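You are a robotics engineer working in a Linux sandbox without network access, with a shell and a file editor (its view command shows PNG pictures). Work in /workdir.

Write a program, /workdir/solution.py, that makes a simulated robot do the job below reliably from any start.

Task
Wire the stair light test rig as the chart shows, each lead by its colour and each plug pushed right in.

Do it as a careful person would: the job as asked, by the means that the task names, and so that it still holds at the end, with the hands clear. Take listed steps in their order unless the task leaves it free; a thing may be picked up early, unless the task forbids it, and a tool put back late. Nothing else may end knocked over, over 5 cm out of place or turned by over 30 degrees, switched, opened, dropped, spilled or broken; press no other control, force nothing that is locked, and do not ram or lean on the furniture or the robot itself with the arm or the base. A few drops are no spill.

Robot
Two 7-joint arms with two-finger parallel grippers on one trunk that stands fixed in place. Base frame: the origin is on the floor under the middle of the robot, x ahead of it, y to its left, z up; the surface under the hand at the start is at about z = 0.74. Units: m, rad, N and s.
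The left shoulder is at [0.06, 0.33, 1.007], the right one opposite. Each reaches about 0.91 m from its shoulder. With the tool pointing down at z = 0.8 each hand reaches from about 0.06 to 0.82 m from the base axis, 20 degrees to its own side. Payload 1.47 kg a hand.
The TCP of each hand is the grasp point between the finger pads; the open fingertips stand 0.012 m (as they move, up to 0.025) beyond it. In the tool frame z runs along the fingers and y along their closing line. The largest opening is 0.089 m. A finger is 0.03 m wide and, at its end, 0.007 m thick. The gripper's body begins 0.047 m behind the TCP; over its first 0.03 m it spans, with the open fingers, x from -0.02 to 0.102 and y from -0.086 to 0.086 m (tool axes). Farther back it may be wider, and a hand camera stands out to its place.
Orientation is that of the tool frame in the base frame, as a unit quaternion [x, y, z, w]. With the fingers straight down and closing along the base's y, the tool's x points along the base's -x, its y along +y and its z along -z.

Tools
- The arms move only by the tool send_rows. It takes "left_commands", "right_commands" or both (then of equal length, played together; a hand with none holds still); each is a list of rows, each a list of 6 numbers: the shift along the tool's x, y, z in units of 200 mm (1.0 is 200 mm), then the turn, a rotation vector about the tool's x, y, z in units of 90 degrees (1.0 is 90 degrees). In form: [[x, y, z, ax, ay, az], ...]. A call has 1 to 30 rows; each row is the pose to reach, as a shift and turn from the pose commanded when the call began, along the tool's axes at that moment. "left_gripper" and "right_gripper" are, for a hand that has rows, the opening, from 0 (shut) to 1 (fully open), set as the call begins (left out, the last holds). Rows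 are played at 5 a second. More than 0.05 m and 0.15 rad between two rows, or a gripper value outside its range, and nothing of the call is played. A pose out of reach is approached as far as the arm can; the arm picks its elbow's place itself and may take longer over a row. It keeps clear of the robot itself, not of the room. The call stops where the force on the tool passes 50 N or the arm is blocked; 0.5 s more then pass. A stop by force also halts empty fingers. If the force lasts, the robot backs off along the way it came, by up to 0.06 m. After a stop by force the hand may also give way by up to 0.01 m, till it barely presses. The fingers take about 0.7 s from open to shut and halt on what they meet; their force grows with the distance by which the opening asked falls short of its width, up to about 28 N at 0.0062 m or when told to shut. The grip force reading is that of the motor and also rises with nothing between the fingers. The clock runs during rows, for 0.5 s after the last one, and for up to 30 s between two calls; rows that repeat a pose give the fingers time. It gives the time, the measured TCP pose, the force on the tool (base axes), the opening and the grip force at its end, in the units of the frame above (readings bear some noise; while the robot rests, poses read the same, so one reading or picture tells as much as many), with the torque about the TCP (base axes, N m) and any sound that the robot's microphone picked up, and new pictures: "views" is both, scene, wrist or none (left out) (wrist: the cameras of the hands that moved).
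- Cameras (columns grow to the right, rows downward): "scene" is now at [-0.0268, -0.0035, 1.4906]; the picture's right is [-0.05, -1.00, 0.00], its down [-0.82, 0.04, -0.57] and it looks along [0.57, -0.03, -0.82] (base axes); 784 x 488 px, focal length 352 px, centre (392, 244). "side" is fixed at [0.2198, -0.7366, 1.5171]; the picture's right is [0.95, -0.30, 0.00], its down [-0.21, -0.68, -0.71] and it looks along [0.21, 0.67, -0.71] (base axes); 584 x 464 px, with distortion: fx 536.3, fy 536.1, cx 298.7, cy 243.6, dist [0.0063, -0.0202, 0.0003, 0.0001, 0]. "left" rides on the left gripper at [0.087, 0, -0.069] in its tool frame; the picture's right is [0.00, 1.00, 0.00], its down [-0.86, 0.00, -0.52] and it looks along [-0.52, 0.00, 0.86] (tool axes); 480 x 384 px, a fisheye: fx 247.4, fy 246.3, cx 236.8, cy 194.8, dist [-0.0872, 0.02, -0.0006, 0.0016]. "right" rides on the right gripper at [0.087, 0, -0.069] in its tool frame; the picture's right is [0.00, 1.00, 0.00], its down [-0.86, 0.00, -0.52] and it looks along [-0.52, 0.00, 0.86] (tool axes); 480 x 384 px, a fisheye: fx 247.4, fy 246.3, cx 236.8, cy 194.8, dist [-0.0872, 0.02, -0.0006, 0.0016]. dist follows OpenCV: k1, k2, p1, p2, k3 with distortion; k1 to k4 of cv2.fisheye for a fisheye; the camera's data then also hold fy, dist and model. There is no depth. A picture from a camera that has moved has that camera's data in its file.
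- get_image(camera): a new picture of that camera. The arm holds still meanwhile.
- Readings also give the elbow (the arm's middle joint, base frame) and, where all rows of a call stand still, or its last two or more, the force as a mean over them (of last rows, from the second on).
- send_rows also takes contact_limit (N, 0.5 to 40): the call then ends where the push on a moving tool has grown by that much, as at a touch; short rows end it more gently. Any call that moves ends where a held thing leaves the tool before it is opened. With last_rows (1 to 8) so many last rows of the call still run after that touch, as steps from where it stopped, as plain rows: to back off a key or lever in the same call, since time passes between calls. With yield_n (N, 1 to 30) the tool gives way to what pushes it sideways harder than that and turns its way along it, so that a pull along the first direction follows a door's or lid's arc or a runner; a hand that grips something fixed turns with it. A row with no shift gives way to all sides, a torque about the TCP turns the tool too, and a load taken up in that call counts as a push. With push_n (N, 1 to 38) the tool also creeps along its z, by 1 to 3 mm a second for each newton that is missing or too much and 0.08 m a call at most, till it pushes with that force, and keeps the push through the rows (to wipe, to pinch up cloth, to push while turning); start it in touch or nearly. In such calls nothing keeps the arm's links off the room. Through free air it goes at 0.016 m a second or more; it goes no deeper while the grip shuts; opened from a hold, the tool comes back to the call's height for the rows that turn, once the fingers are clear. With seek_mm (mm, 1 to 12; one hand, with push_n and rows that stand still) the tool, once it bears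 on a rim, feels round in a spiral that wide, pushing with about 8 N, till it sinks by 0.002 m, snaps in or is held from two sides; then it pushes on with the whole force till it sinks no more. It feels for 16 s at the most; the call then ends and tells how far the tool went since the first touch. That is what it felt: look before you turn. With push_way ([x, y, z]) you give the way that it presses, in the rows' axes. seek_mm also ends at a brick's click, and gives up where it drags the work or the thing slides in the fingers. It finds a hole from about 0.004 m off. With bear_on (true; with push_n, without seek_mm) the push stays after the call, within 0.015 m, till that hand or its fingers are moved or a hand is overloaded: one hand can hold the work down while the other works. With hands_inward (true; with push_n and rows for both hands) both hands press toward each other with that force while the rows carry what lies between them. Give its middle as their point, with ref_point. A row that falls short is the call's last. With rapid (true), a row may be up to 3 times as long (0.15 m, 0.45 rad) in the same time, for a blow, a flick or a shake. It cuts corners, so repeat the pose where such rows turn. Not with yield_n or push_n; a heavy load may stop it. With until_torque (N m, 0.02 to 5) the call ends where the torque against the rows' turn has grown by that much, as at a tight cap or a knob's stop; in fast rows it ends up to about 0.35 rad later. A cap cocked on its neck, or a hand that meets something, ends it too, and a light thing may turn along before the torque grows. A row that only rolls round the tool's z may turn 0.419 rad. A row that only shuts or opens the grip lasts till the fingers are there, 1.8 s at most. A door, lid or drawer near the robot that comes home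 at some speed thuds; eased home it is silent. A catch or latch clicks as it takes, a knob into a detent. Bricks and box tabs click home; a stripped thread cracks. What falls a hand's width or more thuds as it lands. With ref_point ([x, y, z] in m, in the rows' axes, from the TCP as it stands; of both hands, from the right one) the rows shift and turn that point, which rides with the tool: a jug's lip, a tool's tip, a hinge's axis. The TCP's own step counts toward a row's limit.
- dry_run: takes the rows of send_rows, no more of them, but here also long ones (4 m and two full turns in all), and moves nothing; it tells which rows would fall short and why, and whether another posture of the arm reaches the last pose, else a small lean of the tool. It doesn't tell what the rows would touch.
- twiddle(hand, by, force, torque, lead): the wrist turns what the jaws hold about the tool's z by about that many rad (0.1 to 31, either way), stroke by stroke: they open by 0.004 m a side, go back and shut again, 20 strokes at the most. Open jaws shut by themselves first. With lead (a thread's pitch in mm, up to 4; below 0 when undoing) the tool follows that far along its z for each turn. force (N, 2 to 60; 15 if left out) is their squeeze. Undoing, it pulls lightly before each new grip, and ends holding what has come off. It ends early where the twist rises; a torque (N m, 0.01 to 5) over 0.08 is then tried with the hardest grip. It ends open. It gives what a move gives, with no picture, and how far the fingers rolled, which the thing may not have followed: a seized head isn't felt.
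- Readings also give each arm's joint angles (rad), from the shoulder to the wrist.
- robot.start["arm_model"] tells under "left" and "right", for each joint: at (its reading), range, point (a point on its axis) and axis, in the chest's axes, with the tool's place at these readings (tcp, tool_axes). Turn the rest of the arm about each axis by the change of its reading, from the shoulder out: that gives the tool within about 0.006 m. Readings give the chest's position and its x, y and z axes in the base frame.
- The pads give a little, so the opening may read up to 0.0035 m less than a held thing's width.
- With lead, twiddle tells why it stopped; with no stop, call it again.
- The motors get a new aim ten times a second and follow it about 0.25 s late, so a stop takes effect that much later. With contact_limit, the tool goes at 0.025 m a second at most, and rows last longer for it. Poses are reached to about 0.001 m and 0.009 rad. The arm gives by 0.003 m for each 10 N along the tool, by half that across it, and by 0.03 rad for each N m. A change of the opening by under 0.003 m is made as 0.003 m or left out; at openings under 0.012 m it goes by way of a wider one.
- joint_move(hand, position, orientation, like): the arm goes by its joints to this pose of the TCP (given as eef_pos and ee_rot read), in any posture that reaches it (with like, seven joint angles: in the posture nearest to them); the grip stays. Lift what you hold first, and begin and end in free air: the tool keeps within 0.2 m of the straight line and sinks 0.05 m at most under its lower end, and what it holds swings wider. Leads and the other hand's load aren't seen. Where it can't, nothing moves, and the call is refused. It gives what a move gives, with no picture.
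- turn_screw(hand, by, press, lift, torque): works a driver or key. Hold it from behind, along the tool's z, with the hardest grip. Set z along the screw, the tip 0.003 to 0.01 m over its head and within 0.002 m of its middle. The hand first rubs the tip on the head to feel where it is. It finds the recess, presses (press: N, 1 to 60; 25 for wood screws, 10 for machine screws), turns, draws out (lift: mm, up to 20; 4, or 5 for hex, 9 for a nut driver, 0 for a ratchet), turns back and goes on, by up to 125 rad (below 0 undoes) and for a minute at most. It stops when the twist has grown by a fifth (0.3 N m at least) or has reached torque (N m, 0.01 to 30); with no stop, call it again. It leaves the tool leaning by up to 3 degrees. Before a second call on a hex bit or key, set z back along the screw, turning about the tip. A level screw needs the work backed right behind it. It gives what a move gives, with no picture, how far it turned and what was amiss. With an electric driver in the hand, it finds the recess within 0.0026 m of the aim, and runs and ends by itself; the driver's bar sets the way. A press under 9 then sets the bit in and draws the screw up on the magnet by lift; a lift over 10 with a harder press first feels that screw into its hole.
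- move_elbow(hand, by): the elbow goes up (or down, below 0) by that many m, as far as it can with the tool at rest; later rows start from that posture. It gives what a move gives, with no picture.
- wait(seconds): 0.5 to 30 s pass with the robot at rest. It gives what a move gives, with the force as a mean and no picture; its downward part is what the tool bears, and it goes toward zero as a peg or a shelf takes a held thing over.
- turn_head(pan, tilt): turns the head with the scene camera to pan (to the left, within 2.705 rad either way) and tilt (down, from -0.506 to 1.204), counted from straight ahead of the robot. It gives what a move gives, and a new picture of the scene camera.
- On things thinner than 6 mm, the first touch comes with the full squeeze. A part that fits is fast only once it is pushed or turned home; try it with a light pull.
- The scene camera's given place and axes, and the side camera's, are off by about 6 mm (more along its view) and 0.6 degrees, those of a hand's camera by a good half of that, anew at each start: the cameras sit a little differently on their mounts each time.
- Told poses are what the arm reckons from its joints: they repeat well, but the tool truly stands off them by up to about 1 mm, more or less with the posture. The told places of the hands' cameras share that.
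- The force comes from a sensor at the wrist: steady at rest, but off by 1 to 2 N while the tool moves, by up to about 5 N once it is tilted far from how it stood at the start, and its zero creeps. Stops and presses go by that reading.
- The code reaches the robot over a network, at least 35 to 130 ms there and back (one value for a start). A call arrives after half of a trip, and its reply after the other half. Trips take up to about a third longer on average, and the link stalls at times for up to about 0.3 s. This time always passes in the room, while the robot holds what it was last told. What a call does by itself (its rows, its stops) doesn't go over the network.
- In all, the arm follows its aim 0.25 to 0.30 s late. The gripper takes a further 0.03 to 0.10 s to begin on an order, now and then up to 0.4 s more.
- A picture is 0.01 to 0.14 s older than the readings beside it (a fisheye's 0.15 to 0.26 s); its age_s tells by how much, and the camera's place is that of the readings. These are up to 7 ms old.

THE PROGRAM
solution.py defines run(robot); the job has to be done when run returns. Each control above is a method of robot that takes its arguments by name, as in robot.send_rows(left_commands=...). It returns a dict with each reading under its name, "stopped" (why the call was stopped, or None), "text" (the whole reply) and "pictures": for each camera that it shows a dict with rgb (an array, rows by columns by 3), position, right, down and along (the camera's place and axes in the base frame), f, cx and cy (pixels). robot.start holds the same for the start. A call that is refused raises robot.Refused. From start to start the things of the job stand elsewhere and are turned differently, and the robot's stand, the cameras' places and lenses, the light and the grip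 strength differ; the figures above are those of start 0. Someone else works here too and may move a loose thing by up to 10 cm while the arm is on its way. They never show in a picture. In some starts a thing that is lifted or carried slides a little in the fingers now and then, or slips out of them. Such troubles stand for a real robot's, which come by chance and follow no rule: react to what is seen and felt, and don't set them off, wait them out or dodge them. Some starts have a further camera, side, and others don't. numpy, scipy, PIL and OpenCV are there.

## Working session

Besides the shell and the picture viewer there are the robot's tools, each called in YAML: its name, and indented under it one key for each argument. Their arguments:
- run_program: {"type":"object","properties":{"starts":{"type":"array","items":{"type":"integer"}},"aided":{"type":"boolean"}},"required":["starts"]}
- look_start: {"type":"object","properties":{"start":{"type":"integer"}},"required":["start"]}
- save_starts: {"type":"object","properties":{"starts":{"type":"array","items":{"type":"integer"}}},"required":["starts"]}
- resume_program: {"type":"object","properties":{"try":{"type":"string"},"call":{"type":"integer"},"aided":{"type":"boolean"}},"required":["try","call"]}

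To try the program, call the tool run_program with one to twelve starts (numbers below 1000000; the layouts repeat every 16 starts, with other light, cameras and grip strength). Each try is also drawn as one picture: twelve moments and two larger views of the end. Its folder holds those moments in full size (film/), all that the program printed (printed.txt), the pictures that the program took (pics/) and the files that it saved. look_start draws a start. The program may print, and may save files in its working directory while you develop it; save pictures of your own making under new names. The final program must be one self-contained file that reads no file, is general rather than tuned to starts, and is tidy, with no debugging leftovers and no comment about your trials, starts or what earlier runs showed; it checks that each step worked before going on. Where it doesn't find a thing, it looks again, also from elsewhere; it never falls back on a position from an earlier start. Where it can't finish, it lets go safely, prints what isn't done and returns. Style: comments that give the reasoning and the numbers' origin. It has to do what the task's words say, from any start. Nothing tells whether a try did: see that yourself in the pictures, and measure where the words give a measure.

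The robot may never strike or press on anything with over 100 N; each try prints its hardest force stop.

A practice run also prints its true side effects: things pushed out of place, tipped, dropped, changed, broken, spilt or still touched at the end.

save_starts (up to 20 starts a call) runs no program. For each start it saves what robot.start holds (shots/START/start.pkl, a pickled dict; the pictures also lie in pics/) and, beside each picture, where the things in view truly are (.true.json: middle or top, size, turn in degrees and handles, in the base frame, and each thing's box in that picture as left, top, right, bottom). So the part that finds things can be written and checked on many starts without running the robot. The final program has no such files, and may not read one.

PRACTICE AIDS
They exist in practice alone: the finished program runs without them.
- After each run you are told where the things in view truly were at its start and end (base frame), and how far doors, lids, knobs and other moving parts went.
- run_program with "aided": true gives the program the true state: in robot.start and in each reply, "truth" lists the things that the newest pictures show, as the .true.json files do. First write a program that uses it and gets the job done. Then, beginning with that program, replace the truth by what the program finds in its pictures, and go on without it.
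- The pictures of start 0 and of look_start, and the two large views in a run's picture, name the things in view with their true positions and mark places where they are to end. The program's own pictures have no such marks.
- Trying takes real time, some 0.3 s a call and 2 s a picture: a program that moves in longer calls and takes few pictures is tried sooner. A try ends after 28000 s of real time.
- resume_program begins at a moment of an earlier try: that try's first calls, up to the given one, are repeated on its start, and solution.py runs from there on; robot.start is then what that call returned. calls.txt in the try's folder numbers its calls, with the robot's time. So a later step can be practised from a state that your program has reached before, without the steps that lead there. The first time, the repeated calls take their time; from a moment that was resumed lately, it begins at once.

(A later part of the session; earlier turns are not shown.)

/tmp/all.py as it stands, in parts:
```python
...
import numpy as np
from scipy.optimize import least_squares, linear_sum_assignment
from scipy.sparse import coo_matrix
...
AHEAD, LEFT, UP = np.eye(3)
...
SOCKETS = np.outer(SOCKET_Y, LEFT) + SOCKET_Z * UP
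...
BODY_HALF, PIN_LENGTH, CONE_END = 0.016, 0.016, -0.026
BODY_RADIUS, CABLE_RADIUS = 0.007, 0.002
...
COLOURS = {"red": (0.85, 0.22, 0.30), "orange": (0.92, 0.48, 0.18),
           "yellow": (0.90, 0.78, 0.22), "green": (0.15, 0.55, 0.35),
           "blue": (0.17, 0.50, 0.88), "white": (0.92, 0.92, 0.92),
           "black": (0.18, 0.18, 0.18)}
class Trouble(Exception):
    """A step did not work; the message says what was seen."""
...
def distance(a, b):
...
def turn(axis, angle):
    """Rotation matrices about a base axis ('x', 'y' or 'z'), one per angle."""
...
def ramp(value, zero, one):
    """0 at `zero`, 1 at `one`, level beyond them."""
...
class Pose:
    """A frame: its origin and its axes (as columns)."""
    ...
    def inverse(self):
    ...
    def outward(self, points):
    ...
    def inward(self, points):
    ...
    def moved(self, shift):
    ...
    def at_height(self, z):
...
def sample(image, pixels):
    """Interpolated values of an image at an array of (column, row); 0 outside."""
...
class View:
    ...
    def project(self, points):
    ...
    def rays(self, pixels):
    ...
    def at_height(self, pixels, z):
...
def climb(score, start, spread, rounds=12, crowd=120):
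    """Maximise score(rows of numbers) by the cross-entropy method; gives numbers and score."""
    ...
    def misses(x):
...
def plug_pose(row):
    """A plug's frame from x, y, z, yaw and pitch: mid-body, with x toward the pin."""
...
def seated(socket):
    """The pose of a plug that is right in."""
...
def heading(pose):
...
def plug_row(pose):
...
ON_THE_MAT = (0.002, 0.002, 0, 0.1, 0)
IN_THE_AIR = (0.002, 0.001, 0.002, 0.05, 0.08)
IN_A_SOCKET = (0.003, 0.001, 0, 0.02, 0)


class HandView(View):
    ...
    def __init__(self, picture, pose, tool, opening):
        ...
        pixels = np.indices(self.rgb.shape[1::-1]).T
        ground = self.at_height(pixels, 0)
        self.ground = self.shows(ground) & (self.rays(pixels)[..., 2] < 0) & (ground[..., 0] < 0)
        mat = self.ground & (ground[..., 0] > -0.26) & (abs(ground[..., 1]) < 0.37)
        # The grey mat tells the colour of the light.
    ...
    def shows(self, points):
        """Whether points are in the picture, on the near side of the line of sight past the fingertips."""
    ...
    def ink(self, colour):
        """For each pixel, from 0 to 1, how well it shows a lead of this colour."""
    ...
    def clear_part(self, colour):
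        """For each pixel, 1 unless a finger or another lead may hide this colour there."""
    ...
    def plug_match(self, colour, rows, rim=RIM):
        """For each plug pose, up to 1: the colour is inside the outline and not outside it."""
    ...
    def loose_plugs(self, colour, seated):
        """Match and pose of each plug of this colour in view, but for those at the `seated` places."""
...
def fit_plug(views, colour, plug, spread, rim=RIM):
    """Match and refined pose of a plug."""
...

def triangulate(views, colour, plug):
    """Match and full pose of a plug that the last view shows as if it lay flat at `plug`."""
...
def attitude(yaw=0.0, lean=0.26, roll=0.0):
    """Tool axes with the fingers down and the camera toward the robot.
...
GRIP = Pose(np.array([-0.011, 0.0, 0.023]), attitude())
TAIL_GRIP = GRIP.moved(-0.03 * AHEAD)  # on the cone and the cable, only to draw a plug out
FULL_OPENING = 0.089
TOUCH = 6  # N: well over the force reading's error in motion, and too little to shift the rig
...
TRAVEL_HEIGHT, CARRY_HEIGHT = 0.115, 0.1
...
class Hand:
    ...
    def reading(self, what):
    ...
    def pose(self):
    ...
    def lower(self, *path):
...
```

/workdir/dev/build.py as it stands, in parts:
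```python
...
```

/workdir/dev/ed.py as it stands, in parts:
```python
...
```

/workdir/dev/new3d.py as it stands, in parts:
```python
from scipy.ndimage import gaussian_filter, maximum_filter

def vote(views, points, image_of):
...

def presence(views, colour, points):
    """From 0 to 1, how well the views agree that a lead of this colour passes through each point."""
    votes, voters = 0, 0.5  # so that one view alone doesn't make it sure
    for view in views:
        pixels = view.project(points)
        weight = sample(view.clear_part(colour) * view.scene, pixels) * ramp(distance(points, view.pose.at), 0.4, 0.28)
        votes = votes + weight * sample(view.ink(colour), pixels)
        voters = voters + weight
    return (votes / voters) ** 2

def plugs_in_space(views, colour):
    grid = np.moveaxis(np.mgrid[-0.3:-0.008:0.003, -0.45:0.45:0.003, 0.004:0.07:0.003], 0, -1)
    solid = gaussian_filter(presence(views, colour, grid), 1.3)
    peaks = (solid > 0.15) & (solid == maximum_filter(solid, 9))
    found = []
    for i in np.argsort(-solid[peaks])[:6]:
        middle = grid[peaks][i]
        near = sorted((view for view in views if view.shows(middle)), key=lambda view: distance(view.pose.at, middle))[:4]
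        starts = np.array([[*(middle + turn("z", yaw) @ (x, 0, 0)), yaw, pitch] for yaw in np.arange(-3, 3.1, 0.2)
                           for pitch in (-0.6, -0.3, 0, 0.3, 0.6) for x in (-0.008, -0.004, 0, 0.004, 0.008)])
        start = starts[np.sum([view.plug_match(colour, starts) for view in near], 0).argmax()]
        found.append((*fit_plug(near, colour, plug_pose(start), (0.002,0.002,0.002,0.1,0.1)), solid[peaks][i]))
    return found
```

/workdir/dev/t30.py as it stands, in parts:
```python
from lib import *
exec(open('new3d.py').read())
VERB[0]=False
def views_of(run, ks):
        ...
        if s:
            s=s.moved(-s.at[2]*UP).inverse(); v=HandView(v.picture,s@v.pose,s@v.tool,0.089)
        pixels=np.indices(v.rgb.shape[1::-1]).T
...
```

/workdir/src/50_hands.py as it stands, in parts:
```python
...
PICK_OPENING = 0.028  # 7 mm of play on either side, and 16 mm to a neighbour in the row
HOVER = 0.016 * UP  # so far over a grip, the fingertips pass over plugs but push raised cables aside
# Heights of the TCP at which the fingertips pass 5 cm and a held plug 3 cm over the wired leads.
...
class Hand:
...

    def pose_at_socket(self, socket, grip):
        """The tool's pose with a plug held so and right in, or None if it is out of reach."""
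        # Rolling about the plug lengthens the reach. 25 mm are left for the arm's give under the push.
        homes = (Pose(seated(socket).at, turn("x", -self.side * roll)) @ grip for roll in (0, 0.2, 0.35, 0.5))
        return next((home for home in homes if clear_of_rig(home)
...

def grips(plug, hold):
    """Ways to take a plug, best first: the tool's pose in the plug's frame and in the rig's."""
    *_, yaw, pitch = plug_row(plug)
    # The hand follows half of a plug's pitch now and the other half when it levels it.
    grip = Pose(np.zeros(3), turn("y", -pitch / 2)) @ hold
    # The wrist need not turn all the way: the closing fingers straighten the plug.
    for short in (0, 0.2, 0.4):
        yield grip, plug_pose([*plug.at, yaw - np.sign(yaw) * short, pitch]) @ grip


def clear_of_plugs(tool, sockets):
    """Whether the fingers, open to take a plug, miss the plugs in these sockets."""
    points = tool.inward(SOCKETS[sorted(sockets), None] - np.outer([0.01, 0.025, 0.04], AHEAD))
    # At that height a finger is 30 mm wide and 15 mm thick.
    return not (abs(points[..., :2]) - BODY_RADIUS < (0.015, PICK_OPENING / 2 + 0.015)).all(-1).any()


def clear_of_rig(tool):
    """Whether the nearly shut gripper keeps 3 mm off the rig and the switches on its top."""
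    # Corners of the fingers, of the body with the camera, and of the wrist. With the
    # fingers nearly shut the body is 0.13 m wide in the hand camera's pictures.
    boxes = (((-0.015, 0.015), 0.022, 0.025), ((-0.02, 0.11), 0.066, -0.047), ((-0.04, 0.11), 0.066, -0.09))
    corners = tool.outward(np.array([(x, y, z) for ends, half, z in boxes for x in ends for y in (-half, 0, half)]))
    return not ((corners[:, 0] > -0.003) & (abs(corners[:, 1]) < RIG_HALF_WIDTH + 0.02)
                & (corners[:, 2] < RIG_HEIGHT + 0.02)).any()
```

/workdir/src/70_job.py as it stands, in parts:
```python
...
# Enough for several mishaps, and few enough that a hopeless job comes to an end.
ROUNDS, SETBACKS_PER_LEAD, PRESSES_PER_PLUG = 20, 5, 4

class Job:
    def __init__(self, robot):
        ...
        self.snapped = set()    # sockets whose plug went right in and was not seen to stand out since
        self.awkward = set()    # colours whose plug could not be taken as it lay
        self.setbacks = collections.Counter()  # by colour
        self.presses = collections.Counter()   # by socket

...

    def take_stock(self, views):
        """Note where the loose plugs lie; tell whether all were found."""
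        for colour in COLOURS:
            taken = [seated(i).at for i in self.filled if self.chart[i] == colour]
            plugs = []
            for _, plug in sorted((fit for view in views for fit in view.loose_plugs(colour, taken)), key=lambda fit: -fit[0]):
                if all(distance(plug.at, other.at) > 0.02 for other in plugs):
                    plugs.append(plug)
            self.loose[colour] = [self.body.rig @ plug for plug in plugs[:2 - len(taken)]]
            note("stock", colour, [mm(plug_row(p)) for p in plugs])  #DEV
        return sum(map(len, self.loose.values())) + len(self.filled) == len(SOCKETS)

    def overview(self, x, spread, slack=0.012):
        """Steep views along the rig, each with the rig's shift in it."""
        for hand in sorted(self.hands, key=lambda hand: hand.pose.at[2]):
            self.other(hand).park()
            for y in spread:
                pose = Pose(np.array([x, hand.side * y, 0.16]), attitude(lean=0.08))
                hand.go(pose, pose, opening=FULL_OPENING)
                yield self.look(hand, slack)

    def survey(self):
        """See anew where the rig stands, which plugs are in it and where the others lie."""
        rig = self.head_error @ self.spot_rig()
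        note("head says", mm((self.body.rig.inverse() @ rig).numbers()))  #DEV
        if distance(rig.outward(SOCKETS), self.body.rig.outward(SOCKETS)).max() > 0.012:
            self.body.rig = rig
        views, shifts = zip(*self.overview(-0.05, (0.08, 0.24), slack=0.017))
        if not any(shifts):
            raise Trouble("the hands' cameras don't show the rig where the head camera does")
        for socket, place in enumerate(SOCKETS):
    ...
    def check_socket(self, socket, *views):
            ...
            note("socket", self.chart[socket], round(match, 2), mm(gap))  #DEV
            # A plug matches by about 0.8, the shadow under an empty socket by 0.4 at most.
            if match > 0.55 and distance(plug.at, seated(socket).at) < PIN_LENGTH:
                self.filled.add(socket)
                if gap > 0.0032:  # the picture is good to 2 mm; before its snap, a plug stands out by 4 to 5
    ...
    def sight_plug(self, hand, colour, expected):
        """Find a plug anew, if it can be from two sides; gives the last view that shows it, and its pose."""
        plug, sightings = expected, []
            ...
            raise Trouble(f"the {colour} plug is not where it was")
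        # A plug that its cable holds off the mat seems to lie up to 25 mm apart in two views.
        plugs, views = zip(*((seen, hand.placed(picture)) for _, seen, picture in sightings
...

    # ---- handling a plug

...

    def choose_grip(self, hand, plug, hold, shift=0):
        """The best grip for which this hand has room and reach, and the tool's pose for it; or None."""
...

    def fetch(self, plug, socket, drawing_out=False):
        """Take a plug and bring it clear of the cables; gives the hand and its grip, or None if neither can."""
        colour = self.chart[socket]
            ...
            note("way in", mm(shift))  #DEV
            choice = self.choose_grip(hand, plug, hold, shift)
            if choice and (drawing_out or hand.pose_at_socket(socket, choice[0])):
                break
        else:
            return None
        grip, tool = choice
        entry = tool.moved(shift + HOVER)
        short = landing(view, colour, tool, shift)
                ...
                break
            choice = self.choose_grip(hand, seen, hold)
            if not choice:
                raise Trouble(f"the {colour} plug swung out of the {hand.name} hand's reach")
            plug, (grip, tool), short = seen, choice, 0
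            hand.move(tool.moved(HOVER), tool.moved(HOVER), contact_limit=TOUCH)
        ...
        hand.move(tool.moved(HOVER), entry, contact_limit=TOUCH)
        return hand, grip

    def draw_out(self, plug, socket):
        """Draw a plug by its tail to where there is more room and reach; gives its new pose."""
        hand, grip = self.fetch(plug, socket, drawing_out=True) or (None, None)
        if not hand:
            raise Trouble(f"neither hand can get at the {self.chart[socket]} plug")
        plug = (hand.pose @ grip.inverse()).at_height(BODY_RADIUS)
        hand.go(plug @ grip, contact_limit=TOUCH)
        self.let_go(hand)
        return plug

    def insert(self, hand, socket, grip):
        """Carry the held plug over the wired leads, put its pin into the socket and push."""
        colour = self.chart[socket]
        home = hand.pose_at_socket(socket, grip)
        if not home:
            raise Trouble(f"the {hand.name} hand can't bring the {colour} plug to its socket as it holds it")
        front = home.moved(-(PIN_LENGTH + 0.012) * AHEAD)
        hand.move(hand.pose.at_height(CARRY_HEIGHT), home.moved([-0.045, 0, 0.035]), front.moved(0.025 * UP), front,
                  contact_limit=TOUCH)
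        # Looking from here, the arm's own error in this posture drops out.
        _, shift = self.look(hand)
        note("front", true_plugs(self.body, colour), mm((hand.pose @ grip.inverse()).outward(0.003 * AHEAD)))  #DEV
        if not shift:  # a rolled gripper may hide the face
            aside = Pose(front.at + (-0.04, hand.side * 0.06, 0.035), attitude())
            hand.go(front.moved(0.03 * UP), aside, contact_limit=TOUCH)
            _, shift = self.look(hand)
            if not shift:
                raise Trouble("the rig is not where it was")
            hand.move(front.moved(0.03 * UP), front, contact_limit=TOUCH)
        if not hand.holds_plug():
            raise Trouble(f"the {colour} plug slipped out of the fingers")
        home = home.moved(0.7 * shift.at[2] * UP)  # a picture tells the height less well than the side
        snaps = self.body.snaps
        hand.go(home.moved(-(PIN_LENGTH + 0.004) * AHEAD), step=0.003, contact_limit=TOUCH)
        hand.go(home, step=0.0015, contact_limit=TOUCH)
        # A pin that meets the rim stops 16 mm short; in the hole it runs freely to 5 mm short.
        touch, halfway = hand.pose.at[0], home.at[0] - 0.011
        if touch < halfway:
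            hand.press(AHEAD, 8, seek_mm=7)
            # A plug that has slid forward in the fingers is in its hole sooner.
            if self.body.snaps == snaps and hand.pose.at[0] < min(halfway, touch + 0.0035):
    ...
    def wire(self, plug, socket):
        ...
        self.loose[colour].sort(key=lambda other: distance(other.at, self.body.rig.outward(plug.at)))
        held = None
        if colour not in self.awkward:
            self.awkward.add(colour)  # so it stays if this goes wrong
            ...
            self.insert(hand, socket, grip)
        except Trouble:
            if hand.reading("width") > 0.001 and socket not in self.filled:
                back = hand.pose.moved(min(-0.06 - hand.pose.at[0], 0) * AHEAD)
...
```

```bash
cd /workdir/dev; sed -i 's/            s=s.moved(-s.at\[2\]\*UP).inverse(); v=HandView(v.picture,s@v.pose,s@v.tool,0.089)/            s=s.moved(-s.at[2]*UP); r=v.rig@s; s=s.inverse(); v=HandView(v.picture,s@v.pose,s@v.tool,0.089); v.rig=r/' t30.py; python3 t30.py
```

```text
145 94 4 white 0.9 {(-41.0, 112.0, 10.0), (-11.0, 20.0, 43.0)}
    0.66 0.67 [-17.  18.  43. -11. -18.]
    0.91 0.62 [-43. 108.  11. 661. 218.]
    0.59 0.56 [  -2.  274.   31. 1283.  318.]
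    0.53 0.55 [  -9.  239.   39. 1831. -339.]
    0.5 0.5 [ -27.  209.   65. 1202.  477.]
    0.51 0.49 [  -22.   239.    58. -2441.  -846.]
    rest []
145 186 4 white 0.8 {(-25.0, 215.0, 42.0), (-12.0, 20.0, 43.0)}
    0.68 0.67 [-17.  18.  43. -28.  -5.]
    0.83 0.6 [-28. 212.  42. 200.  -5.]
    0.83 0.6 [-28. 212.  42. 199.  -6.]
    0.43 0.57 [ -14.  270.   45. 2241. -686.]
    0.43 0.49 [  -16.   -13.    68. -2948.   -47.]
    0.4 0.48 [ -30.  236.   68. 1246.  414.]
    rest []
145 419 4 white 0.7 {(-11.0, 18.0, 43.0), (-25.0, 53.0, 20.0)}
    0.56 0.67 [ -9.  17.  44.  -8. -22.]
    0.81 0.64 [ -26.   50.   22. 1269.  560.]
    0.45 0.55 [ -14.  269.   47. 2258. -692.]
    0.62 0.52 [-10. -50.  67. 992. 570.]
    0.61 0.52 [-18. -14.  65. 228. 186.]
    0.53 0.51 [ -10.  236.   41. 2006. -525.]
    rest []
145 450 4 orange 0.7 set()
    0.65 0.68 [ -41.  -56.   10. -384.  164.]
    0.71 0.61 [ -74.  231.    8. 1062.  -20.]
    rest [(0.34, 0.33), (0.21, 0.31), (0.28, 0.29), (0.12, 0.28)]
145 899 4 blue 0.8 {(-13.0, -123.0, 43.0), (-104.0, 87.0, 23.0)}
    0.7 0.67 [ -16. -124.   42.   -6.   20.]
    0.64 0.66 [-108.   84.   21.  873. -246.]
    rest [(0.15, 0.28), (0.25, 0.27), (0.17, 0.25), (0.28, 0.23)]
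152 179 4 black 0.8 set()
    0.67 0.68 [-58. -91.   6. 872.  28.]
    0.69 0.55 [ -14. -291.   40.  -79.  108.]
    rest [(0.22, 0.41), (0.19, 0.41), (0.22, 0.4), (0.19, 0.39)]
152 243 4 orange 0.7 set()
    0.59 0.68 [ -75.  145.   13. -130.  163.]
    0.63 0.62 [-77. 239.   7. 102.  22.]
    0.4 0.37 [-88. 240.  44.  64. 662.]
    rest [(0.29, 0.38), (0.13, 0.33), (0.22, 0.28)]
152 686 4 blue 0.7 {(-13.0, 125.0, 42.0), (-62.0, -44.0, 43.0)}
    0.52 0.67 [-16. 124.  42.  14. -20.]
    0.61 0.67 [ -64.  -43.   41. -757. -515.]
    rest [(0.34, 0.37), (0.26, 0.35), (0.12, 0.26), (0.35, 0.26)]
152 856 10 blue 1.3 {(-12.0, 124.0, 42.0), (-61.0, -44.0, 43.0)}
    0.56 0.71 [ -65.  -41.   41. -747. -518.]
    0.49 0.68 [-16. 124.  43.   1. -23.]
    rest [(0.21, 0.44), (0.14, 0.36), (0.17, 0.29), (0.18, 0.29)]
158 519 4 yellow 0.8 {(-36.0, 195.0, 38.0), (-11.0, 253.0, 42.0)}
    0.63 0.64 [ -41.  199.   40. -748.  237.]
    0.61 0.61 [-16. 254.  42.   5.  -2.]
    rest [(0.27, 0.66), (0.23, 0.61), (0.08, 0.39), (0.29, 0.35)]
158 519 10 yellow 1.3 {(-13.0, 254.0, 42.0), (-38.0, 196.0, 38.0)}
    0.63 0.64 [ -41.  199.   40. -748.  237.]
    0.61 0.61 [-16. 254.  42.   5.  -2.]
    rest [(0.27, 0.66), (0.23, 0.61), (0.2, 0.45), (0.08, 0.39)]
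158 137 4 black 0.8 set()
    0.72 0.67 [-75. -86.   5.   6.  52.]
    0.71 0.66 [ -63. -157.    6.  -13.   27.]
    rest [(0.2, 0.47), (0.3, 0.44), (0.22, 0.36), (0.18, 0.35)]
160 481 4 yellow 0.8 {(-13.0, 253.0, 42.0), (-37.0, 236.0, 16.0)}
    0.57 0.61 [-16. 254.  43.   5.  -2.]
    0.64 0.6 [ -40.  238.   18. -288.  518.]
    rest [(0.25, 0.65), (0.13, 0.37), (0.15, 0.35), (0.27, 0.33)]
160 310 4 red 0.8 {(-72.0, 84.0, 8.0), (-62.0, 138.0, 8.0)}
    0.56 0.69 [ -76.   85.    7. -287.   21.]
    0.64 0.66 [ -66.  138.    7. -143.   -2.]
    rest [(0.19, 0.49), (0.17, 0.37), (0.25, 0.34), (0.33, 0.26)]
```

```bash
cd /workdir/dev; cp -r ../src ../src_v17; cat > e2.py <<'E'
from ed import *
sub(10,'from scipy.optimize import','from scipy.ndimage import gaussian_filter, maximum_filter\nfrom scipy.optimize import')
sub(40,'''IN_THE_AIR = (0.002, 0.001, 0.002, 0.05, 0.08)
IN_A_SOCKET = (0.003, 0.001, 0, 0.02, 0)
''','''IN_THE_AIR = (0.002, 0.002, 0.002, 0.1, 0.1)
IN_A_SOCKET = (0.003, 0.001, 0, 0.02, 0)
# Where a lead may lie before the rig, as points a little closer together than a cable is thick.
SPACE = np.moveaxis(np.mgrid[-0.3:-0.008:0.003, -0.45:0.45:0.003, 0.004:0.07:0.003], 0, -1)
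''')
sub(40,'''        ground = self.at_height(pixels, 0)
        self.ground = self.shows(ground) & (self.rays(pixels)[..., 2] < 0) & (ground[..., 0] < 0)
''','''        rays, ground = self.rays(pixels), self.at_height(pixels, 0)
        self.scene = self.shows(self.pose.at + rays)
        self.ground = self.scene & (rays[..., 2] < 0) & (ground[..., 0] < 0)
''')
between(40,'def triangulate',None,'''def presence(views, colour, points):
    """From 0 to 1, how well the views agree that a lead of this colour passes through each point."""
    votes, voters = 0, 0.5  # so that one view alone can't make it sure
    for view in views:
        pixels = view.project(points)
        # From 0.4 m off, a cable is under 3 pixels wide.
        weight = sample(view.clear_part(colour) * view.scene, pixels) * ramp(distance(points, view.pose.at), 0.4, 0.28)
        votes, voters = votes + weight * sample(view.ink(colour), pixels), voters + weight
    return (votes / voters) ** 2


def plugs_in_space(views, colour):
    """Poses of the plugs of this colour, best first, also of those that rest on other leads."""
    solid = gaussian_filter(presence(views, colour, SPACE), 1.3)  # over 4 mm, which tells a body from a cable
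    peaks = (solid > 0.3) & (solid == maximum_filter(solid, 9))
    found = []
    for middle in SPACE[peaks][np.argsort(-solid[peaks])[:6]]:
        near = sorted(views, key=lambda view: distance(view.pose.at, middle) - view.shows(middle))[:4]
        near = [view for view in near if view.shows(middle)] or near
        starts = np.array([[*(middle + turn("z", yaw) @ (x, 0, 0)), yaw, pitch] for yaw in np.arange(-3, 3.1, 0.2)
                           for pitch in np.arange(-0.6, 0.7, 0.3) for x in np.arange(-0.008, 0.009, 0.004)])
        start = starts[np.sum([view.plug_match(colour, starts) for view in near], 0).argmax()]
        found.append(fit_plug(near, colour, plug_pose(start), IN_THE_AIR))
    # Letters on a pale panel can look like a white plug, but its pin would be inside the rig.
    return [plug for match, plug in sorted(found, key=lambda fit: -fit[0]) if match > 0.45
            and (plug.outward(BODY_HALF * AHEAD)[0] < 0.002)]


def follow_cable(views, colour, plug):
    """Points along the first 9 cm of a plug's cable. It is stiff, so it runs straight on at a crossing."""
    share = np.linspace(0, 1, 19)[:, None]

    def course(rows):  # three terms each for its bend to the side and upward
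        bends = share ** (1, 2, 3) @ rows.reshape(-1, 3, 2) @ np.array([LEFT, UP])
        return plug.outward((CONE_END - 0.09 * share) * AHEAD + bends)

    best, _ = climb(lambda rows: presence(views, colour, course(rows)).mean(1), np.zeros(6), np.full(6, 0.012), 16, 600)
    return course(best)[0]
''')
E
python3 e2.py; cat > t31.py <<'E'
from t30 import *
import importlib
exec(compile(build.source(),'/tmp/all.py','exec'))
ims=[]
for run,ks,c in CASES:
    if len(ks)>4: continue
    V=views_of(run,ks); t=time.time(); F=plugs_in_space(V,c)
    F=[p for p in F if distance(p.at,SOCKETS-BODY_HALF*AHEAD).min()>0.009]
    p=F[0]; C=follow_cable(V,c,p)
    print(run[-3:],ks[0],c,round(time.time()-t,1),len(F),mm(plug_row(p)).round(0),presence(V,c,C).round(1)[::2],mm(C[::6,2]).round(0))
    v=min(V,key=lambda v:distance(v.pose.at,p.at)); im=cv2.resize(v.picture['rgb'],None,fx=2,fy=2,interpolation=cv2.INTER_CUBIC)
    for q in v.project(np.vstack([p.at,C])): cv2.circle(im,(int(2*q[0]+1),int(2*q[1]+1)),2,(255,0,255),-1)
    cx,cy=np.clip((2*v.project(C[4])).astype(int),150,(810,618)); ims.append(im[cy-150:cy+150,cx-150:cx+150][::-1,::-1])
Image.fromarray(np.vstack([np.hstack(ims[:6]),np.hstack(ims[6:12])])).save('/workdir/v/a.png')
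E
sed -i "s/^exec(open('new3d.py').read())//; s/^        pixels=np.indices.*//; s/^        v.scene=.*//" t30.py; python3 t31.py
```

```text
145 94 white 0.8 4 [-43. 108.  11. 661. 218.] [0.7 0.7 0.7 0.7 0.7 0.7 0.7 0.7 0.7 0.8] [16. 18. 20. 22.]
145 186 white 0.8 2 [-28. 212.  42. 199.  -6.] [0.7 0.7 0.6 0.6 0.7 0.7 0.7 0.5 0.  0.7] [42. 37. 29. 17.]
145 419 white 0.7 4 [ -26.   50.   22. 1269.  560.] [0.7 0.7 0.8 0.2 0.  0.  0.1 0.6 0.6 0.6] [36. 55. 70. 80.]
145 450 orange 0.6 2 [ -74.  231.    8. 1062.  -20.] [0.7 0.7 0.7 0.7 0.7 0.7 0.7 0.7 0.7 0.7] [8. 7. 6. 8.]
145 899 blue 0.5 1 [-108.   84.   21.  873. -246.] [0.7 0.7 0.7 0.7 0.7 0.7 0.7 0.8 0.8 0.7] [15.  6.  1.  2.]
152 179 black 0.8 1 [-58. -91.   6. 872.  28.] [0.7 0.7 0.7 0.7 0.7 0.7 0.7 0.7 0.7 0.7] [7. 4. 1. 2.]
152 243 orange 0.6 2 [-77. 239.   7. 102.  22.] [0.7 0.6 0.6 0.6 0.6 0.6 0.6 0.6 0.6 0.6] [ 7.  4.  1. -1.]
152 686 blue 0.5 1 [ -64.  -43.   41. -757. -515.] [0.8 0.7 0.7 0.7 0.7 0.7 0.8 0.7 0.7 0.7] [28. 13.  3.  1.]
158 519 yellow 0.7 1 [ -41.  199.   40. -748.  237.] [0.7 0.7 0.6 0.7 0.6 0.6 0.6 0.6 0.6 0.6] [46. 46. 36. 29.]
158 137 black 0.7 2 [-75. -86.   5.   6.  52.] [0.7 0.7 0.7 0.7 0.7 0.7 0.7 0.7 0.7 0.7] [6. 3. 1. 2.]
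160 481 yellow 0.7 1 [ -40.  238.   18. -288.  518.] [0.7 0.6 0.6 0.6 0.6 0.6 0.6 0.6 0.6 0.6] [31. 40. 40. 32.]
160 310 red 0.7 2 [ -66.  138.    7. -143.   -2.] [0.7 0.7 0.7 0.7 0.5 0.5 0.4 0.5 0.7 0.7] [7. 4. 1. 1.]
```

View /workdir/v/a.png

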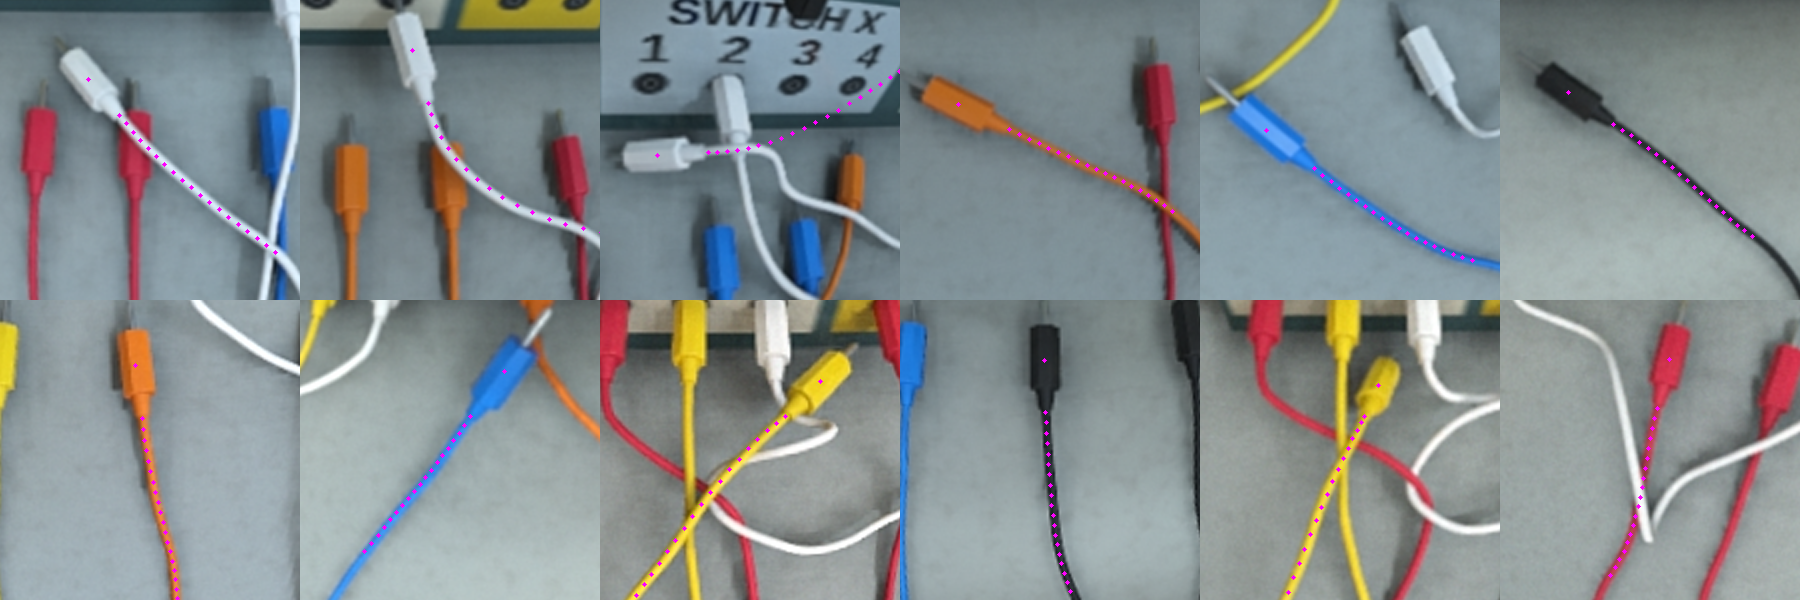

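```bash
cd /workdir/dev; cat > e3.py <<'E'
from ed import *
sub(40,'''    # Letters on a pale panel can look like a white plug, but its pin would be inside the rig.
    return [plug for match, plug in sorted(found, key=lambda fit: -fit[0]) if match > 0.45
            and (plug.outward(BODY_HALF * AHEAD)[0] < 0.002)]
''','''    # Between its letters a pale panel looks somewhat like a white plug.
    least = 0.65 if colour == "white" else 0.45
    return [plug for match, plug in sorted(found, key=lambda fit: -fit[0]) if match > least]
''')
sub(40,'''    """Points along the first 9 cm of a plug's cable. It is stiff, so it runs straight on at a crossing."""''',
'''    """Points 5 mm apart on up to 9 cm of a plug's cable. It is stiff, so it runs straight on at a crossing."""''')
sub(40,'''    return course(best)[0]
''','''    points = course(best)[0]
    lost = (presence(views, colour, points) < 0.3) & (share[:, 0] > 0.2)  # the first 2 cm go by the plug
    return points[lost.cumsum() == 0]
''')
sub(50,'''HOVER = 0.016''','''PINCH_OPENING = 0.02  # as much play round a cable
HOVER = 0.016''')
between(50,'def grips(','def clear_of_plugs','''def grips(plug, hold):
    """Poses of the tool for taking a plug that lies on the mat, best first."""
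    # The wrist need not turn all the way: the closing fingers straighten the plug.
    yaw = heading(plug)
    return [Pose(plug.at, turn("z", yaw - np.sign(yaw) * short)) @ hold for short in (0, 0.2, 0.4)]


def pinches(cable, clutter):
    """Ways to pinch a cable, best first: the tool's pose, and the plug's frame if the cable were straight."""
    ways = []
    for i in range(2, len(cable) - 1):  # from where the fingers clear the plug's shoulder
        x, y, _ = cable[i - 1] - cable[i + 1]
        axes = attitude(np.arctan(y / x))  # either way round
        tool = Pose(cable[i] - 0.018 * axes[:, 2], axes)  # the fingertips reach 7 mm past it
        tool.at[2] = max(tool.at[2], GRIP.at[2] + BODY_RADIUS)
        inside = tool.inward(clutter)
        crowd = ((abs(inside[:, :2]) < (0.018, 0.022)).all(1) & (inside[:, 2] < 0.027)).sum()
        plug = Pose(cable[i], turn("z", np.arctan2(y, x))) @ Pose((0.005 * i - CONE_END) * AHEAD, np.eye(3))
        # A cable in the way fills about 40 points. Down on the mat, this one is as hard to get.
        ways.append((crowd + 40 * (cable[i, 2] < 0.005) + i, tool, plug))
    return [way[1:] for way in sorted(ways, key=lambda way: way[0])]


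''')
s=open('/workdir/src/60_plan.py').read()
open('/workdir/src/60_plan.py','w').write(s.rstrip('\n')+'''


def bare_place(clutter, near):
    """A place on the mat, about `near`, with room for a plug that points at the rig and 7 cm of its cable."""
    places = np.array([(x, near[1] + y, BODY_RADIUS) for x in np.arange(-0.16, -0.06, 0.005)
                       for y in np.arange(-0.12, 0.121, 0.005) if abs(near[1] + y) < 0.35])
    lead = places[:, None] + np.outer(np.arange(-0.09, 0.03, 0.005), AHEAD)
    room = KDTree(clutter[:, :2]).query(lead[..., :2])[0].min(1)
    # 25 mm of room take in the open fingers, and each is worth ten of carrying.
    return places[(10 * room.clip(max=0.025) - distance(places, near)).argmax()]


''')
between(70,'    def take_stock','    def survey','''    def take_stock(self, views):
        """Note where the loose plugs lie; tell whether all were found."""
        for colour in COLOURS:
            sockets = {i for i, name in enumerate(self.chart or ()) if name == colour}
            # Once the work is begun, a plug may rest on other leads, or be in its socket half hidden.
            found = plugs_in_space(views, colour) if sockets - self.filled else []
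            self.filled |= {i for i in sockets for plug in found if distance(plug.at, seated(i).at) < 0.01}
            taken = [seated(i).at for i in sockets & self.filled]
            flat = [fit for view in views if len(taken) < 2 for fit in view.loose_plugs(colour, taken)]
            plugs = []
            for plug in found + [plug for _, plug in sorted(flat, key=lambda fit: -fit[0])]:
                if all(distance(plug.at, at) > 0.02 for at in taken + [other.at for other in plugs]):
                    plugs.append(plug)
            self.loose[colour] = [self.body.rig @ plug for plug in plugs[:2 - len(taken)]]
            note("stock", colour, [mm(plug_row(p)) for p in plugs])  #DEV
        return sum(map(len, self.loose.values())) + len(self.filled) == len(SOCKETS)

    def look_down(self, hand, x, y, slack=0.012):
        """A steep view from over the leads, and the rig's shift in it."""
        self.other(hand).park()
        pose = Pose(np.array([x, y, 0.16]), attitude(lean=0.08))
        hand.go(pose, pose, opening=FULL_OPENING)
        return self.look(hand, slack)

    def overview(self, x, spread, slack=0.012):
        """Such views all along the rig, each side by its own hand."""
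        hands = sorted(self.hands, key=lambda hand: hand.pose.at[2])
        return [self.look_down(hand, x, hand.side * y, slack) for hand in hands for y in spread]

''')
sub(70,'''            # A plug matches by about 0.8, the shadow under an empty socket by 0.4 at most.
            if match > 0.55 and distance(plug.at, seated(socket).at) < PIN_LENGTH:
''','''            # A plug matches by over 0.7. One that hangs by the tip of its pin is not counted as in.
            if match > 0.65 and gap < 0.011:
''')
sub(70,'''        """Find a plug anew, if it can be from two sides; gives the last view that shows it, and its pose."""''',
'''        """Find a plug anew on the mat; gives the last view that shows it, and its pose."""''')
between(70,'''        # A plug that its cable holds off''','    # ---- handling','''        # The view from behind comes later; there a wrong height errs along the plug, where it matters least.
        seen, picture = [(seen, picture) for _, seen, picture in sightings if distance(seen.at, plug.at) < 0.028][-1]
        return hand.placed(picture), seen

''')
between(70,'    def choose_grip','    def fetch','''    def fits(self, hand, tool, shift=0):
        """Whether a hand has room and reach for this pose, coming down `shift` from it."""
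        return (clear_of_rig(tool) and clear_of_plugs(tool, self.filled)
                and hand.reaches(tool.moved(shift + 0.06 * UP), tool.moved(shift), tool))

''')
sub(70,'''        """Take a plug and bring it clear of the cables; gives the hand and its grip, or None if neither can."""''',
'''        """Take a plug and bring it clear of the cables; gives the hand, or None if neither can."""''')
sub(70,'''            choice = self.choose_grip(hand, plug, hold, shift)
            if choice and (drawing_out or hand.pose_at_socket(socket, choice[0])):
''','''            tool = next((tool for tool in grips(plug, hold) if self.fits(hand, tool, shift)), None)
            if tool and (drawing_out or hand.pose_at_socket(socket)):
''')
sub(70,'''        grip, tool = choice
        entry''','''        entry''')
sub(70,'''            choice = self.choose_grip(hand, seen, hold)
            if not choice:
''','''            tool = next((tool for tool in grips(seen, hold) if self.fits(hand, tool)), None)
            if not tool:
''')
sub(70,'plug, (grip, tool), short = seen, choice, 0','plug, short = seen, 0')
sub(70,'''        return hand, grip
''','''        return hand
''')
between(70,'    def draw_out','    def insert','''    def draw_out(self, plug, socket):
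        """Draw a plug by its tail to where there is more room and reach; gives its new pose."""
        hand = self.fetch(plug, socket, drawing_out=True)
        if not hand:
            return self.lay_down(plug, self.chart[socket])
        plug = (hand.pose @ TAIL_GRIP.inverse()).at_height(BODY_RADIUS)
        hand.go(plug @ TAIL_GRIP, contact_limit=TOUCH)
        self.let_go(hand)
        return plug

    def lay_down(self, plug, colour):
        """Lift a plug by its cable, from wherever it is, and lay it on bare mat; gives its new pose."""
        hand = self.nearest_hand(plug.at)
        hand.park()
        x, y = min(plug.at[0] + 0.02, -0.05), plug.at[1]
        views = [self.look_down(hand, x - back, y + aside)[0] for back, aside in ((0, 0.08), (0, -0.08), (0.08, 0))]
        match, plug = fit_plug(views, colour, plug, IN_THE_AIR)
        if match < 0.4:
            raise Trouble(f"the {colour} plug is not where it was")
        cable = follow_cable(views, colour, plug)
        clutter = np.vstack([SPACE[presence(views, name, SPACE) > 0.5] for name in COLOURS])
        itself = np.vstack([cable, plug.outward(np.outer(np.linspace(CONE_END, BODY_HALF, 9), AHEAD))])
        clutter = clutter[KDTree(itself).query(clutter)[0] > BODY_RADIUS + 0.002]
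        tool, plug = next((way for way in pinches(cable, clutter) if self.fits(hand, way[0])), (None, None))
        if not tool:
            raise Trouble(f"the {hand.name} hand can't get at the {colour} plug")
        note("pinch", round(match, 2), mm(cable[::3]).tolist(), mm(tool.at), mm(plug_row(plug)))  #DEV
        hand.move(tool.at_height(TRAVEL_HEIGHT + 0.02), tool.moved(0.03 * UP), opening=PINCH_OPENING)
        hand.look()  #DEV
        hand.lower(tool)
        hand.set_opening(0.0)
        hand.look()  #DEV
        if not 0.001 < hand.reading("width") < 0.008:
            raise Trouble(f"the fingers shut to {1000 * hand.reading('width'):.0f} mm, not on the {colour} cable alone")
        # Backward first, in case the plug is hooked under something.
        drawn = tool.moved(0.015 * UP - 0.025 * plug.axes[:, 0])
        hand.move(drawn, drawn.at_height(TRAVEL_HEIGHT + 0.02), contact_limit=TOUCH)
        hand.look()  #DEV
        place = bare_place(clutter, plug.at)
        note("bare", mm(place))  #DEV
        for share in (0, 0.4, 0.7, 1):  # turned toward the rig as far as the wrist goes
            laid = Pose(place, turn("z", share * heading(plug)))
            down = (laid @ plug.inverse() @ tool).at_height(GRIP.at[2] + BODY_RADIUS + 0.002)
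            path = (down.at_height(TRAVEL_HEIGHT + 0.02), down)
            if hand.reaches(*path):
                break
        hand.go(*path, contact_limit=TOUCH)
        hand.look()  #DEV
        self.let_go(hand)
        return laid

''')
sub(70,'def insert(self, hand, socket, grip):','def insert(self, hand, socket):')
sub(70,'home = hand.pose_at_socket(socket, grip)','home = hand.pose_at_socket(socket)')
sub(70,' to its socket as it holds it")',' to its socket")')
sub(70,'(hand.pose @ grip.inverse()).outward(0.003','(hand.pose @ GRIP.inverse()).outward(0.003')
between(70,'''        held = None
        if colour not in''','''        except Trouble:
            if hand.reading("width") > 0.001 and''','''        hand = None
        if plug.at[2] > BODY_RADIUS + 0.002 or abs(plug_row(plug)[4]) > 0.12:
            # Only on the mat is a plug taken so exactly that its pin runs straight in.
            self.awkward.discard(colour)
            plug = self.lay_down(plug, colour)
        if colour not in self.awkward:
            self.awkward.add(colour)  # so it stays if this goes wrong
            hand = self.fetch(plug, socket)
        self.awkward.discard(colour)
        hand = hand or self.fetch(self.draw_out(plug, socket), socket)
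        if not hand:
            raise Trouble(f"neither hand reaches both the {colour} plug and its socket")
        del self.loose[colour][0]
        source = hand.pose.moved(-HOVER)
        try:
            self.insert(hand, socket)
''')
sub(50,'''    def pose_at_socket(self, socket, grip):
        """The tool's pose with a plug held so and right in, or None if it is out of reach."""''','''    def pose_at_socket(self, socket):
        """The tool's pose with the held plug right in, or None if it is out of reach."""''')
sub(50,'roll)) @ grip for','roll)) @ GRIP for')
E
python3 e3.py && python3 build.py final && python3 lint.py
sed -i 's/, socket, grip)/, socket)/; s/(socket, grip)/(socket)/' chaos.py; grep -n "grip" chaos.py; grep -n "grip\b" ../src/70_job.py
```

```text
undefined set()
unused set()
longest 125 lines 1509
```

```bash
cd /workdir/dev; cat > t32.py <<'E'
from t30 import *
L=dict(yellow=(346,302),orange=(238,194),red=(130,86),blue=(22,-22),black=(-86,-130),white=(-194,-238),green=(-302,-346))
for run,ks in [('018_start145',(94,96,99,101)),('018_start145',(419,421,424,426)),('018_start145',(773,775,778,780)),('018_start152',(179,181,184,186)),('018_start152',(686,688,691,693)),('018_start158',(137,139,142,144)),('018_start158',(354,356,359,361)),('018_start160',(117,119,122,124)),('018_start160',(481,483,486,488))]:
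    V=views_of(run,ks); out=[]
    for c in COLOURS:
        F=[p for p in plugs_in_space(V,c)]
        S=[p for p in F if distance(p.at,SOCKETS-BODY_HALF*AHEAD).min()<0.01]
        s=f'{c[:3]}:{len(S)}s'
        for p in F:
            if any(p is q for q in S): continue
            r=mm(plug_row(p)); home=abs(r[0]+75)<8 and min(abs(r[1]-y) for y in L[c])<6
            s+=f' {r[2]:.0f}/{r[4]/1000:.2f}' if home else f' ({r[0]:.0f},{r[1]:.0f},{r[2]:.0f})'
        out.append(s)
    print(run[-3:],ks[0],' | '.join(out))
E
python3 t32.py
```

```text
145 94 red:0s 7/-0.00 6/0.01 | ora:0s 7/-0.01 7/-0.00 | yel:0s 8/-0.01 8/-0.00 (-93,289,53) | gre:0s 4/0.06 3/0.02 | blu:0s 7/-0.01 6/0.01 | whi:1s (-43,108,11) | bla:0s 6/0.04 5/0.07
145 419 red:0s 7/0.01 8/0.00 | ora:0s (-74,231,8) (-41,-56,10) | yel:0s 8/0.00 8/0.00 (-94,289,54) | gre:0s 7/0.33 5/0.04 | blu:0s 7/0.01 8/-0.07 | whi:0s (-26,50,22) | bla:2s
145 773 red:2s | ora:2s | yel:2s | gre:0s 8/0.44 4/0.10 | blu:0s 7/0.01 8/-0.00 | whi:0s (-66,36,17) | bla:2s
152 179 red:0s 7/0.01 6/0.02 | ora:0s 7/0.02 7/-0.03 | yel:0s 6/-0.01 7/-0.06 (-94,290,51) | gre:0s 8/0.44 5/0.36 | blu:0s 6/0.00 6/0.01 | whi:2s | bla:1s (-58,-91,6)
152 686 red:2s | ora:2s | yel:2s | gre:0s 6/0.42 3/0.35 | blu:1s (-64,-43,41) | whi:1s | bla:2s
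158 137 red:0s 7/0.02 6/0.01 | ora:0s 6/0.01 7/-0.03 | yel:0s 6/-0.01 6/-0.02 (-83,290,51) | gre:0s 7/0.06 5/0.26 | blu:0s 6/-0.00 6/0.01 | whi:2s | bla:0s 5/0.05 (-63,-157,6)
158 354 red:0s (-56,153,7) 7/-0.01 | ora:2s | yel:0s 7/0.01 (-93,289,53) | gre:0s 8/0.04 7/0.04 | blu:0s 7/0.00 7/-0.02 | whi:2s | bla:2s
160 117 red:0s 7/0.02 7/0.01 | ora:0s 7/0.02 7/-0.02 | yel:0s 7/-0.01 7/-0.02 (-95,289,53) | gre:0s 5/0.07 3/0.36 | blu:0s 7/0.00 7/0.02 | whi:2s | bla:0s (-55,-212,6) 4/0.08
160 481 red:2s | ora:2s | yel:1s (-40,238,18) | gre:0s 9/0.45 6/0.33 | blu:0s 7/0.00 7/-0.00 | whi:2s | bla:2s
```

```bash
cd /workdir/dev; cat > t33.py <<'E'
from t30 import *
for run,ks,c in [('018_start158',(354,356,359,361),'yellow'),('018_start160',(117,119,122,124),'yellow'),('018_start152',(179,181,184,186),'yellow'),('018_start160',(481,483,486,488),'green'),('018_start145',(419,421,424,426),'white')]:
    V=views_of(run,ks)
    solid = gaussian_filter(presence(V, c, SPACE), 1.3); peaks = (solid > 0.3) & (solid == maximum_filter(solid, 9))
    print(run,c,peaks.sum(),[(mm(p).round(0).astype(int).tolist(),round(float(s),2)) for s,p in sorted(zip(solid[peaks],SPACE[peaks]),key=lambda t:-t[0])[:11]])
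    for p in plugs_in_space(V,c):
        print('   ',mm(plug_row(p)).round(0),[round(float(v.plug_match(c,plug_row(p)[None])[0]),2) for v in V if v.shows(p.at)])
E
python3 t33.py
```

```text
018_start158 yellow 8 [([-9, 141, 43], 0.67), ([-9, 123, 43], 0.66), ([-9, 129, 67], 0.62), ([-9, 144, 67], 0.62), ([-81, 303, 4], 0.57), ([-90, 291, 52], 0.53), ([-81, 345, 7], 0.52), ([-90, 318, 67], 0.37)]
    [-75. 302.   7.   1.  15.] [0.71, 0.76, 0.51]
    [-93. 289.  53.  -6. -27.] [0.5, 0.52]
018_start160 yellow 7 [([-9, 141, 43], 0.67), ([-9, 123, 43], 0.66), ([-78, 303, 4], 0.57), ([-90, 291, 52], 0.53), ([-78, 345, 7], 0.52), ([-96, 318, 67], 0.4), ([-93, 243, 67], 0.35)]
    [-75. 346.   7. -12. -10.] [0.67, 0.78]
    [-76. 302.   7. -10. -25.] [0.68, 0.75, 0.41]
    [-95. 289.  53.   5. -15.] [0.47, 0.51]
018_start152 yellow 6 [([-9, 141, 43], 0.68), ([-78, 303, 4], 0.57), ([-90, 291, 49], 0.53), ([-78, 345, 4], 0.52), ([-96, 321, 58], 0.39), ([-96, 240, 67], 0.39)]
    [-75. 346.   6. -10. -10.] [0.69, 0.79]
    [-75. 302.   7. -16. -63.] [0.33, 0.66, 0.77]
    [-94. 290.  51.  -6. -31.] [0.51, 0.53]
018_start160 green 4 [([-75, -303, 4], 0.55), ([-78, -345, 4], 0.49), ([-90, -291, 52], 0.47), ([-90, -318, 67], 0.34)]
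    [ -76. -302.    9. -156.  447.] [0.32, 0.81]
    [ -76. -346.    6. -184.  328.] [0.35, 0.76]
018_start145 white 19 [([-9, 15, 46], 0.67), ([-27, 48, 22], 0.64), ([-9, 264, 46], 0.55), ([-9, -51, 67], 0.52), ([-9, -15, 67], 0.52), ([-9, 231, 46], 0.51), ([-9, -231, 46], 0.51), ([-9, -231, 67], 0.5), ([-24, 240, 67], 0.48), ([-24, 210, 67], 0.48), ([-9, -117, 67], 0.47)]
    [ -26.   50.   22. 1269.  560.] [0.86, 0.48, 0.95, 0.93]
```

```bash
cd /workdir/dev; cat > e4.py <<'E'
from ed import *
sub(40,'''    peaks = (solid > 0.3) & (solid == maximum_filter(solid, 9))
''','''    peaks = (solid > 0.3) & (solid == maximum_filter(solid, 9)) & (SPACE[..., 0] < -0.01)  # not the face itself
''')
sub(40,'np.argsort(-solid[peaks])[:6]]:','np.argsort(-solid[peaks])[:10]]:')
between(70,'''        hand = None
        if plug.at[2]''','''        del self.loose[colour][0]''','''        remedy = self.misses[colour] % 3
        self.misses[colour] += 1  # so it stays if this goes wrong
        # Only from the mat is a plug taken so exactly that its pin runs straight in.
        if plug.at[2] > BODY_RADIUS + 0.0022 or remedy == 2:
            plug = self.lay_down(plug, colour)
        elif remedy == 1:
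            plug = self.draw_out(plug, socket)
        hand = self.fetch(plug, socket) or self.fetch(self.draw_out(plug, socket), socket)
        if not hand:
            raise Trouble(f"neither hand reaches both the {colour} plug and its socket")
        del self.misses[colour]
''')
sub(70,'''        self.awkward = set()    # colours whose plug could not be taken as it lay
        self.setbacks = collections.Counter()  # by colour
''','''        self.misses = collections.Counter()    # by colour: vain attempts in a row to take its plug
        self.setbacks = collections.Counter()  # by colour: troubles of any kind
''')
sub(70,'= 20, 5, 4','= 20, 6, 4')
sub(70,'''            flat = [fit for view in views if len(taken) < 2 for fit in view.loose_plugs(colour, taken)]
''','''            flat = [fit for view in views for fit in view.loose_plugs(colour, taken)]
''')
E
python3 e4.py && python3 build.py final && python3 lint.py; python3 t32.py; python3 build.py log.py chaos.py
```

```text
undefined set()
unused set()
longest 125 lines 1508
145 94 red:0s 7/-0.00 6/0.01 | ora:0s 7/-0.01 7/-0.00 | yel:0s 8/-0.01 8/-0.00 (-93,289,53) | gre:0s 4/0.06 3/0.02 | blu:0s 7/-0.01 6/0.01 | whi:1s (-43,108,11) | bla:0s 6/0.04 5/0.07
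145 419 red:0s 7/0.01 8/0.00 | ora:0s (-74,231,8) (-41,-56,10) | yel:0s 8/0.00 8/0.00 (-94,289,54) | gre:0s 7/0.33 5/0.04 | blu:0s 7/0.01 8/-0.07 | whi:0s (-26,50,22) | bla:2s
145 773 red:2s | ora:2s | yel:2s | gre:0s 8/0.44 4/0.10 | blu:0s 7/0.01 8/-0.00 | whi:0s (-66,36,17) | bla:2s
152 179 red:0s 7/0.01 6/0.02 | ora:0s 7/0.02 7/-0.03 | yel:0s 6/-0.01 7/-0.06 (-94,290,51) | gre:0s 8/0.44 5/0.36 | blu:0s 6/0.00 6/0.01 | whi:1s | bla:1s (-58,-91,6)
152 686 red:2s | ora:2s | yel:2s | gre:0s 6/0.42 3/0.35 | blu:1s (-64,-43,41) | whi:0s | bla:2s
158 137 red:0s 7/0.02 6/0.01 | ora:0s 6/0.01 7/-0.03 | yel:0s 6/-0.01 6/-0.02 (-83,290,51) | gre:0s 7/0.06 5/0.26 | blu:0s 6/-0.00 6/0.01 | whi:2s | bla:0s 5/0.05 (-63,-157,6)
158 354 red:0s (-56,153,7) 7/-0.01 | ora:2s | yel:0s 7/-0.01 7/0.01 (-93,289,53) | gre:0s 8/0.04 7/0.04 | blu:0s 7/0.00 7/-0.02 | whi:1s | bla:2s
160 117 red:0s 7/0.02 7/0.01 | ora:0s 7/0.02 7/-0.02 | yel:0s 7/-0.01 7/-0.02 (-95,289,53) | gre:0s 5/0.07 3/0.36 | blu:0s 7/0.00 7/0.02 | whi:2s | bla:0s (-55,-212,6) 4/0.08
160 481 red:2s | ora:2s | yel:1s (-40,238,18) | gre:0s 9/0.45 6/0.33 | blu:0s 7/0.00 7/-0.00 | whi:1s | bla:2s
```

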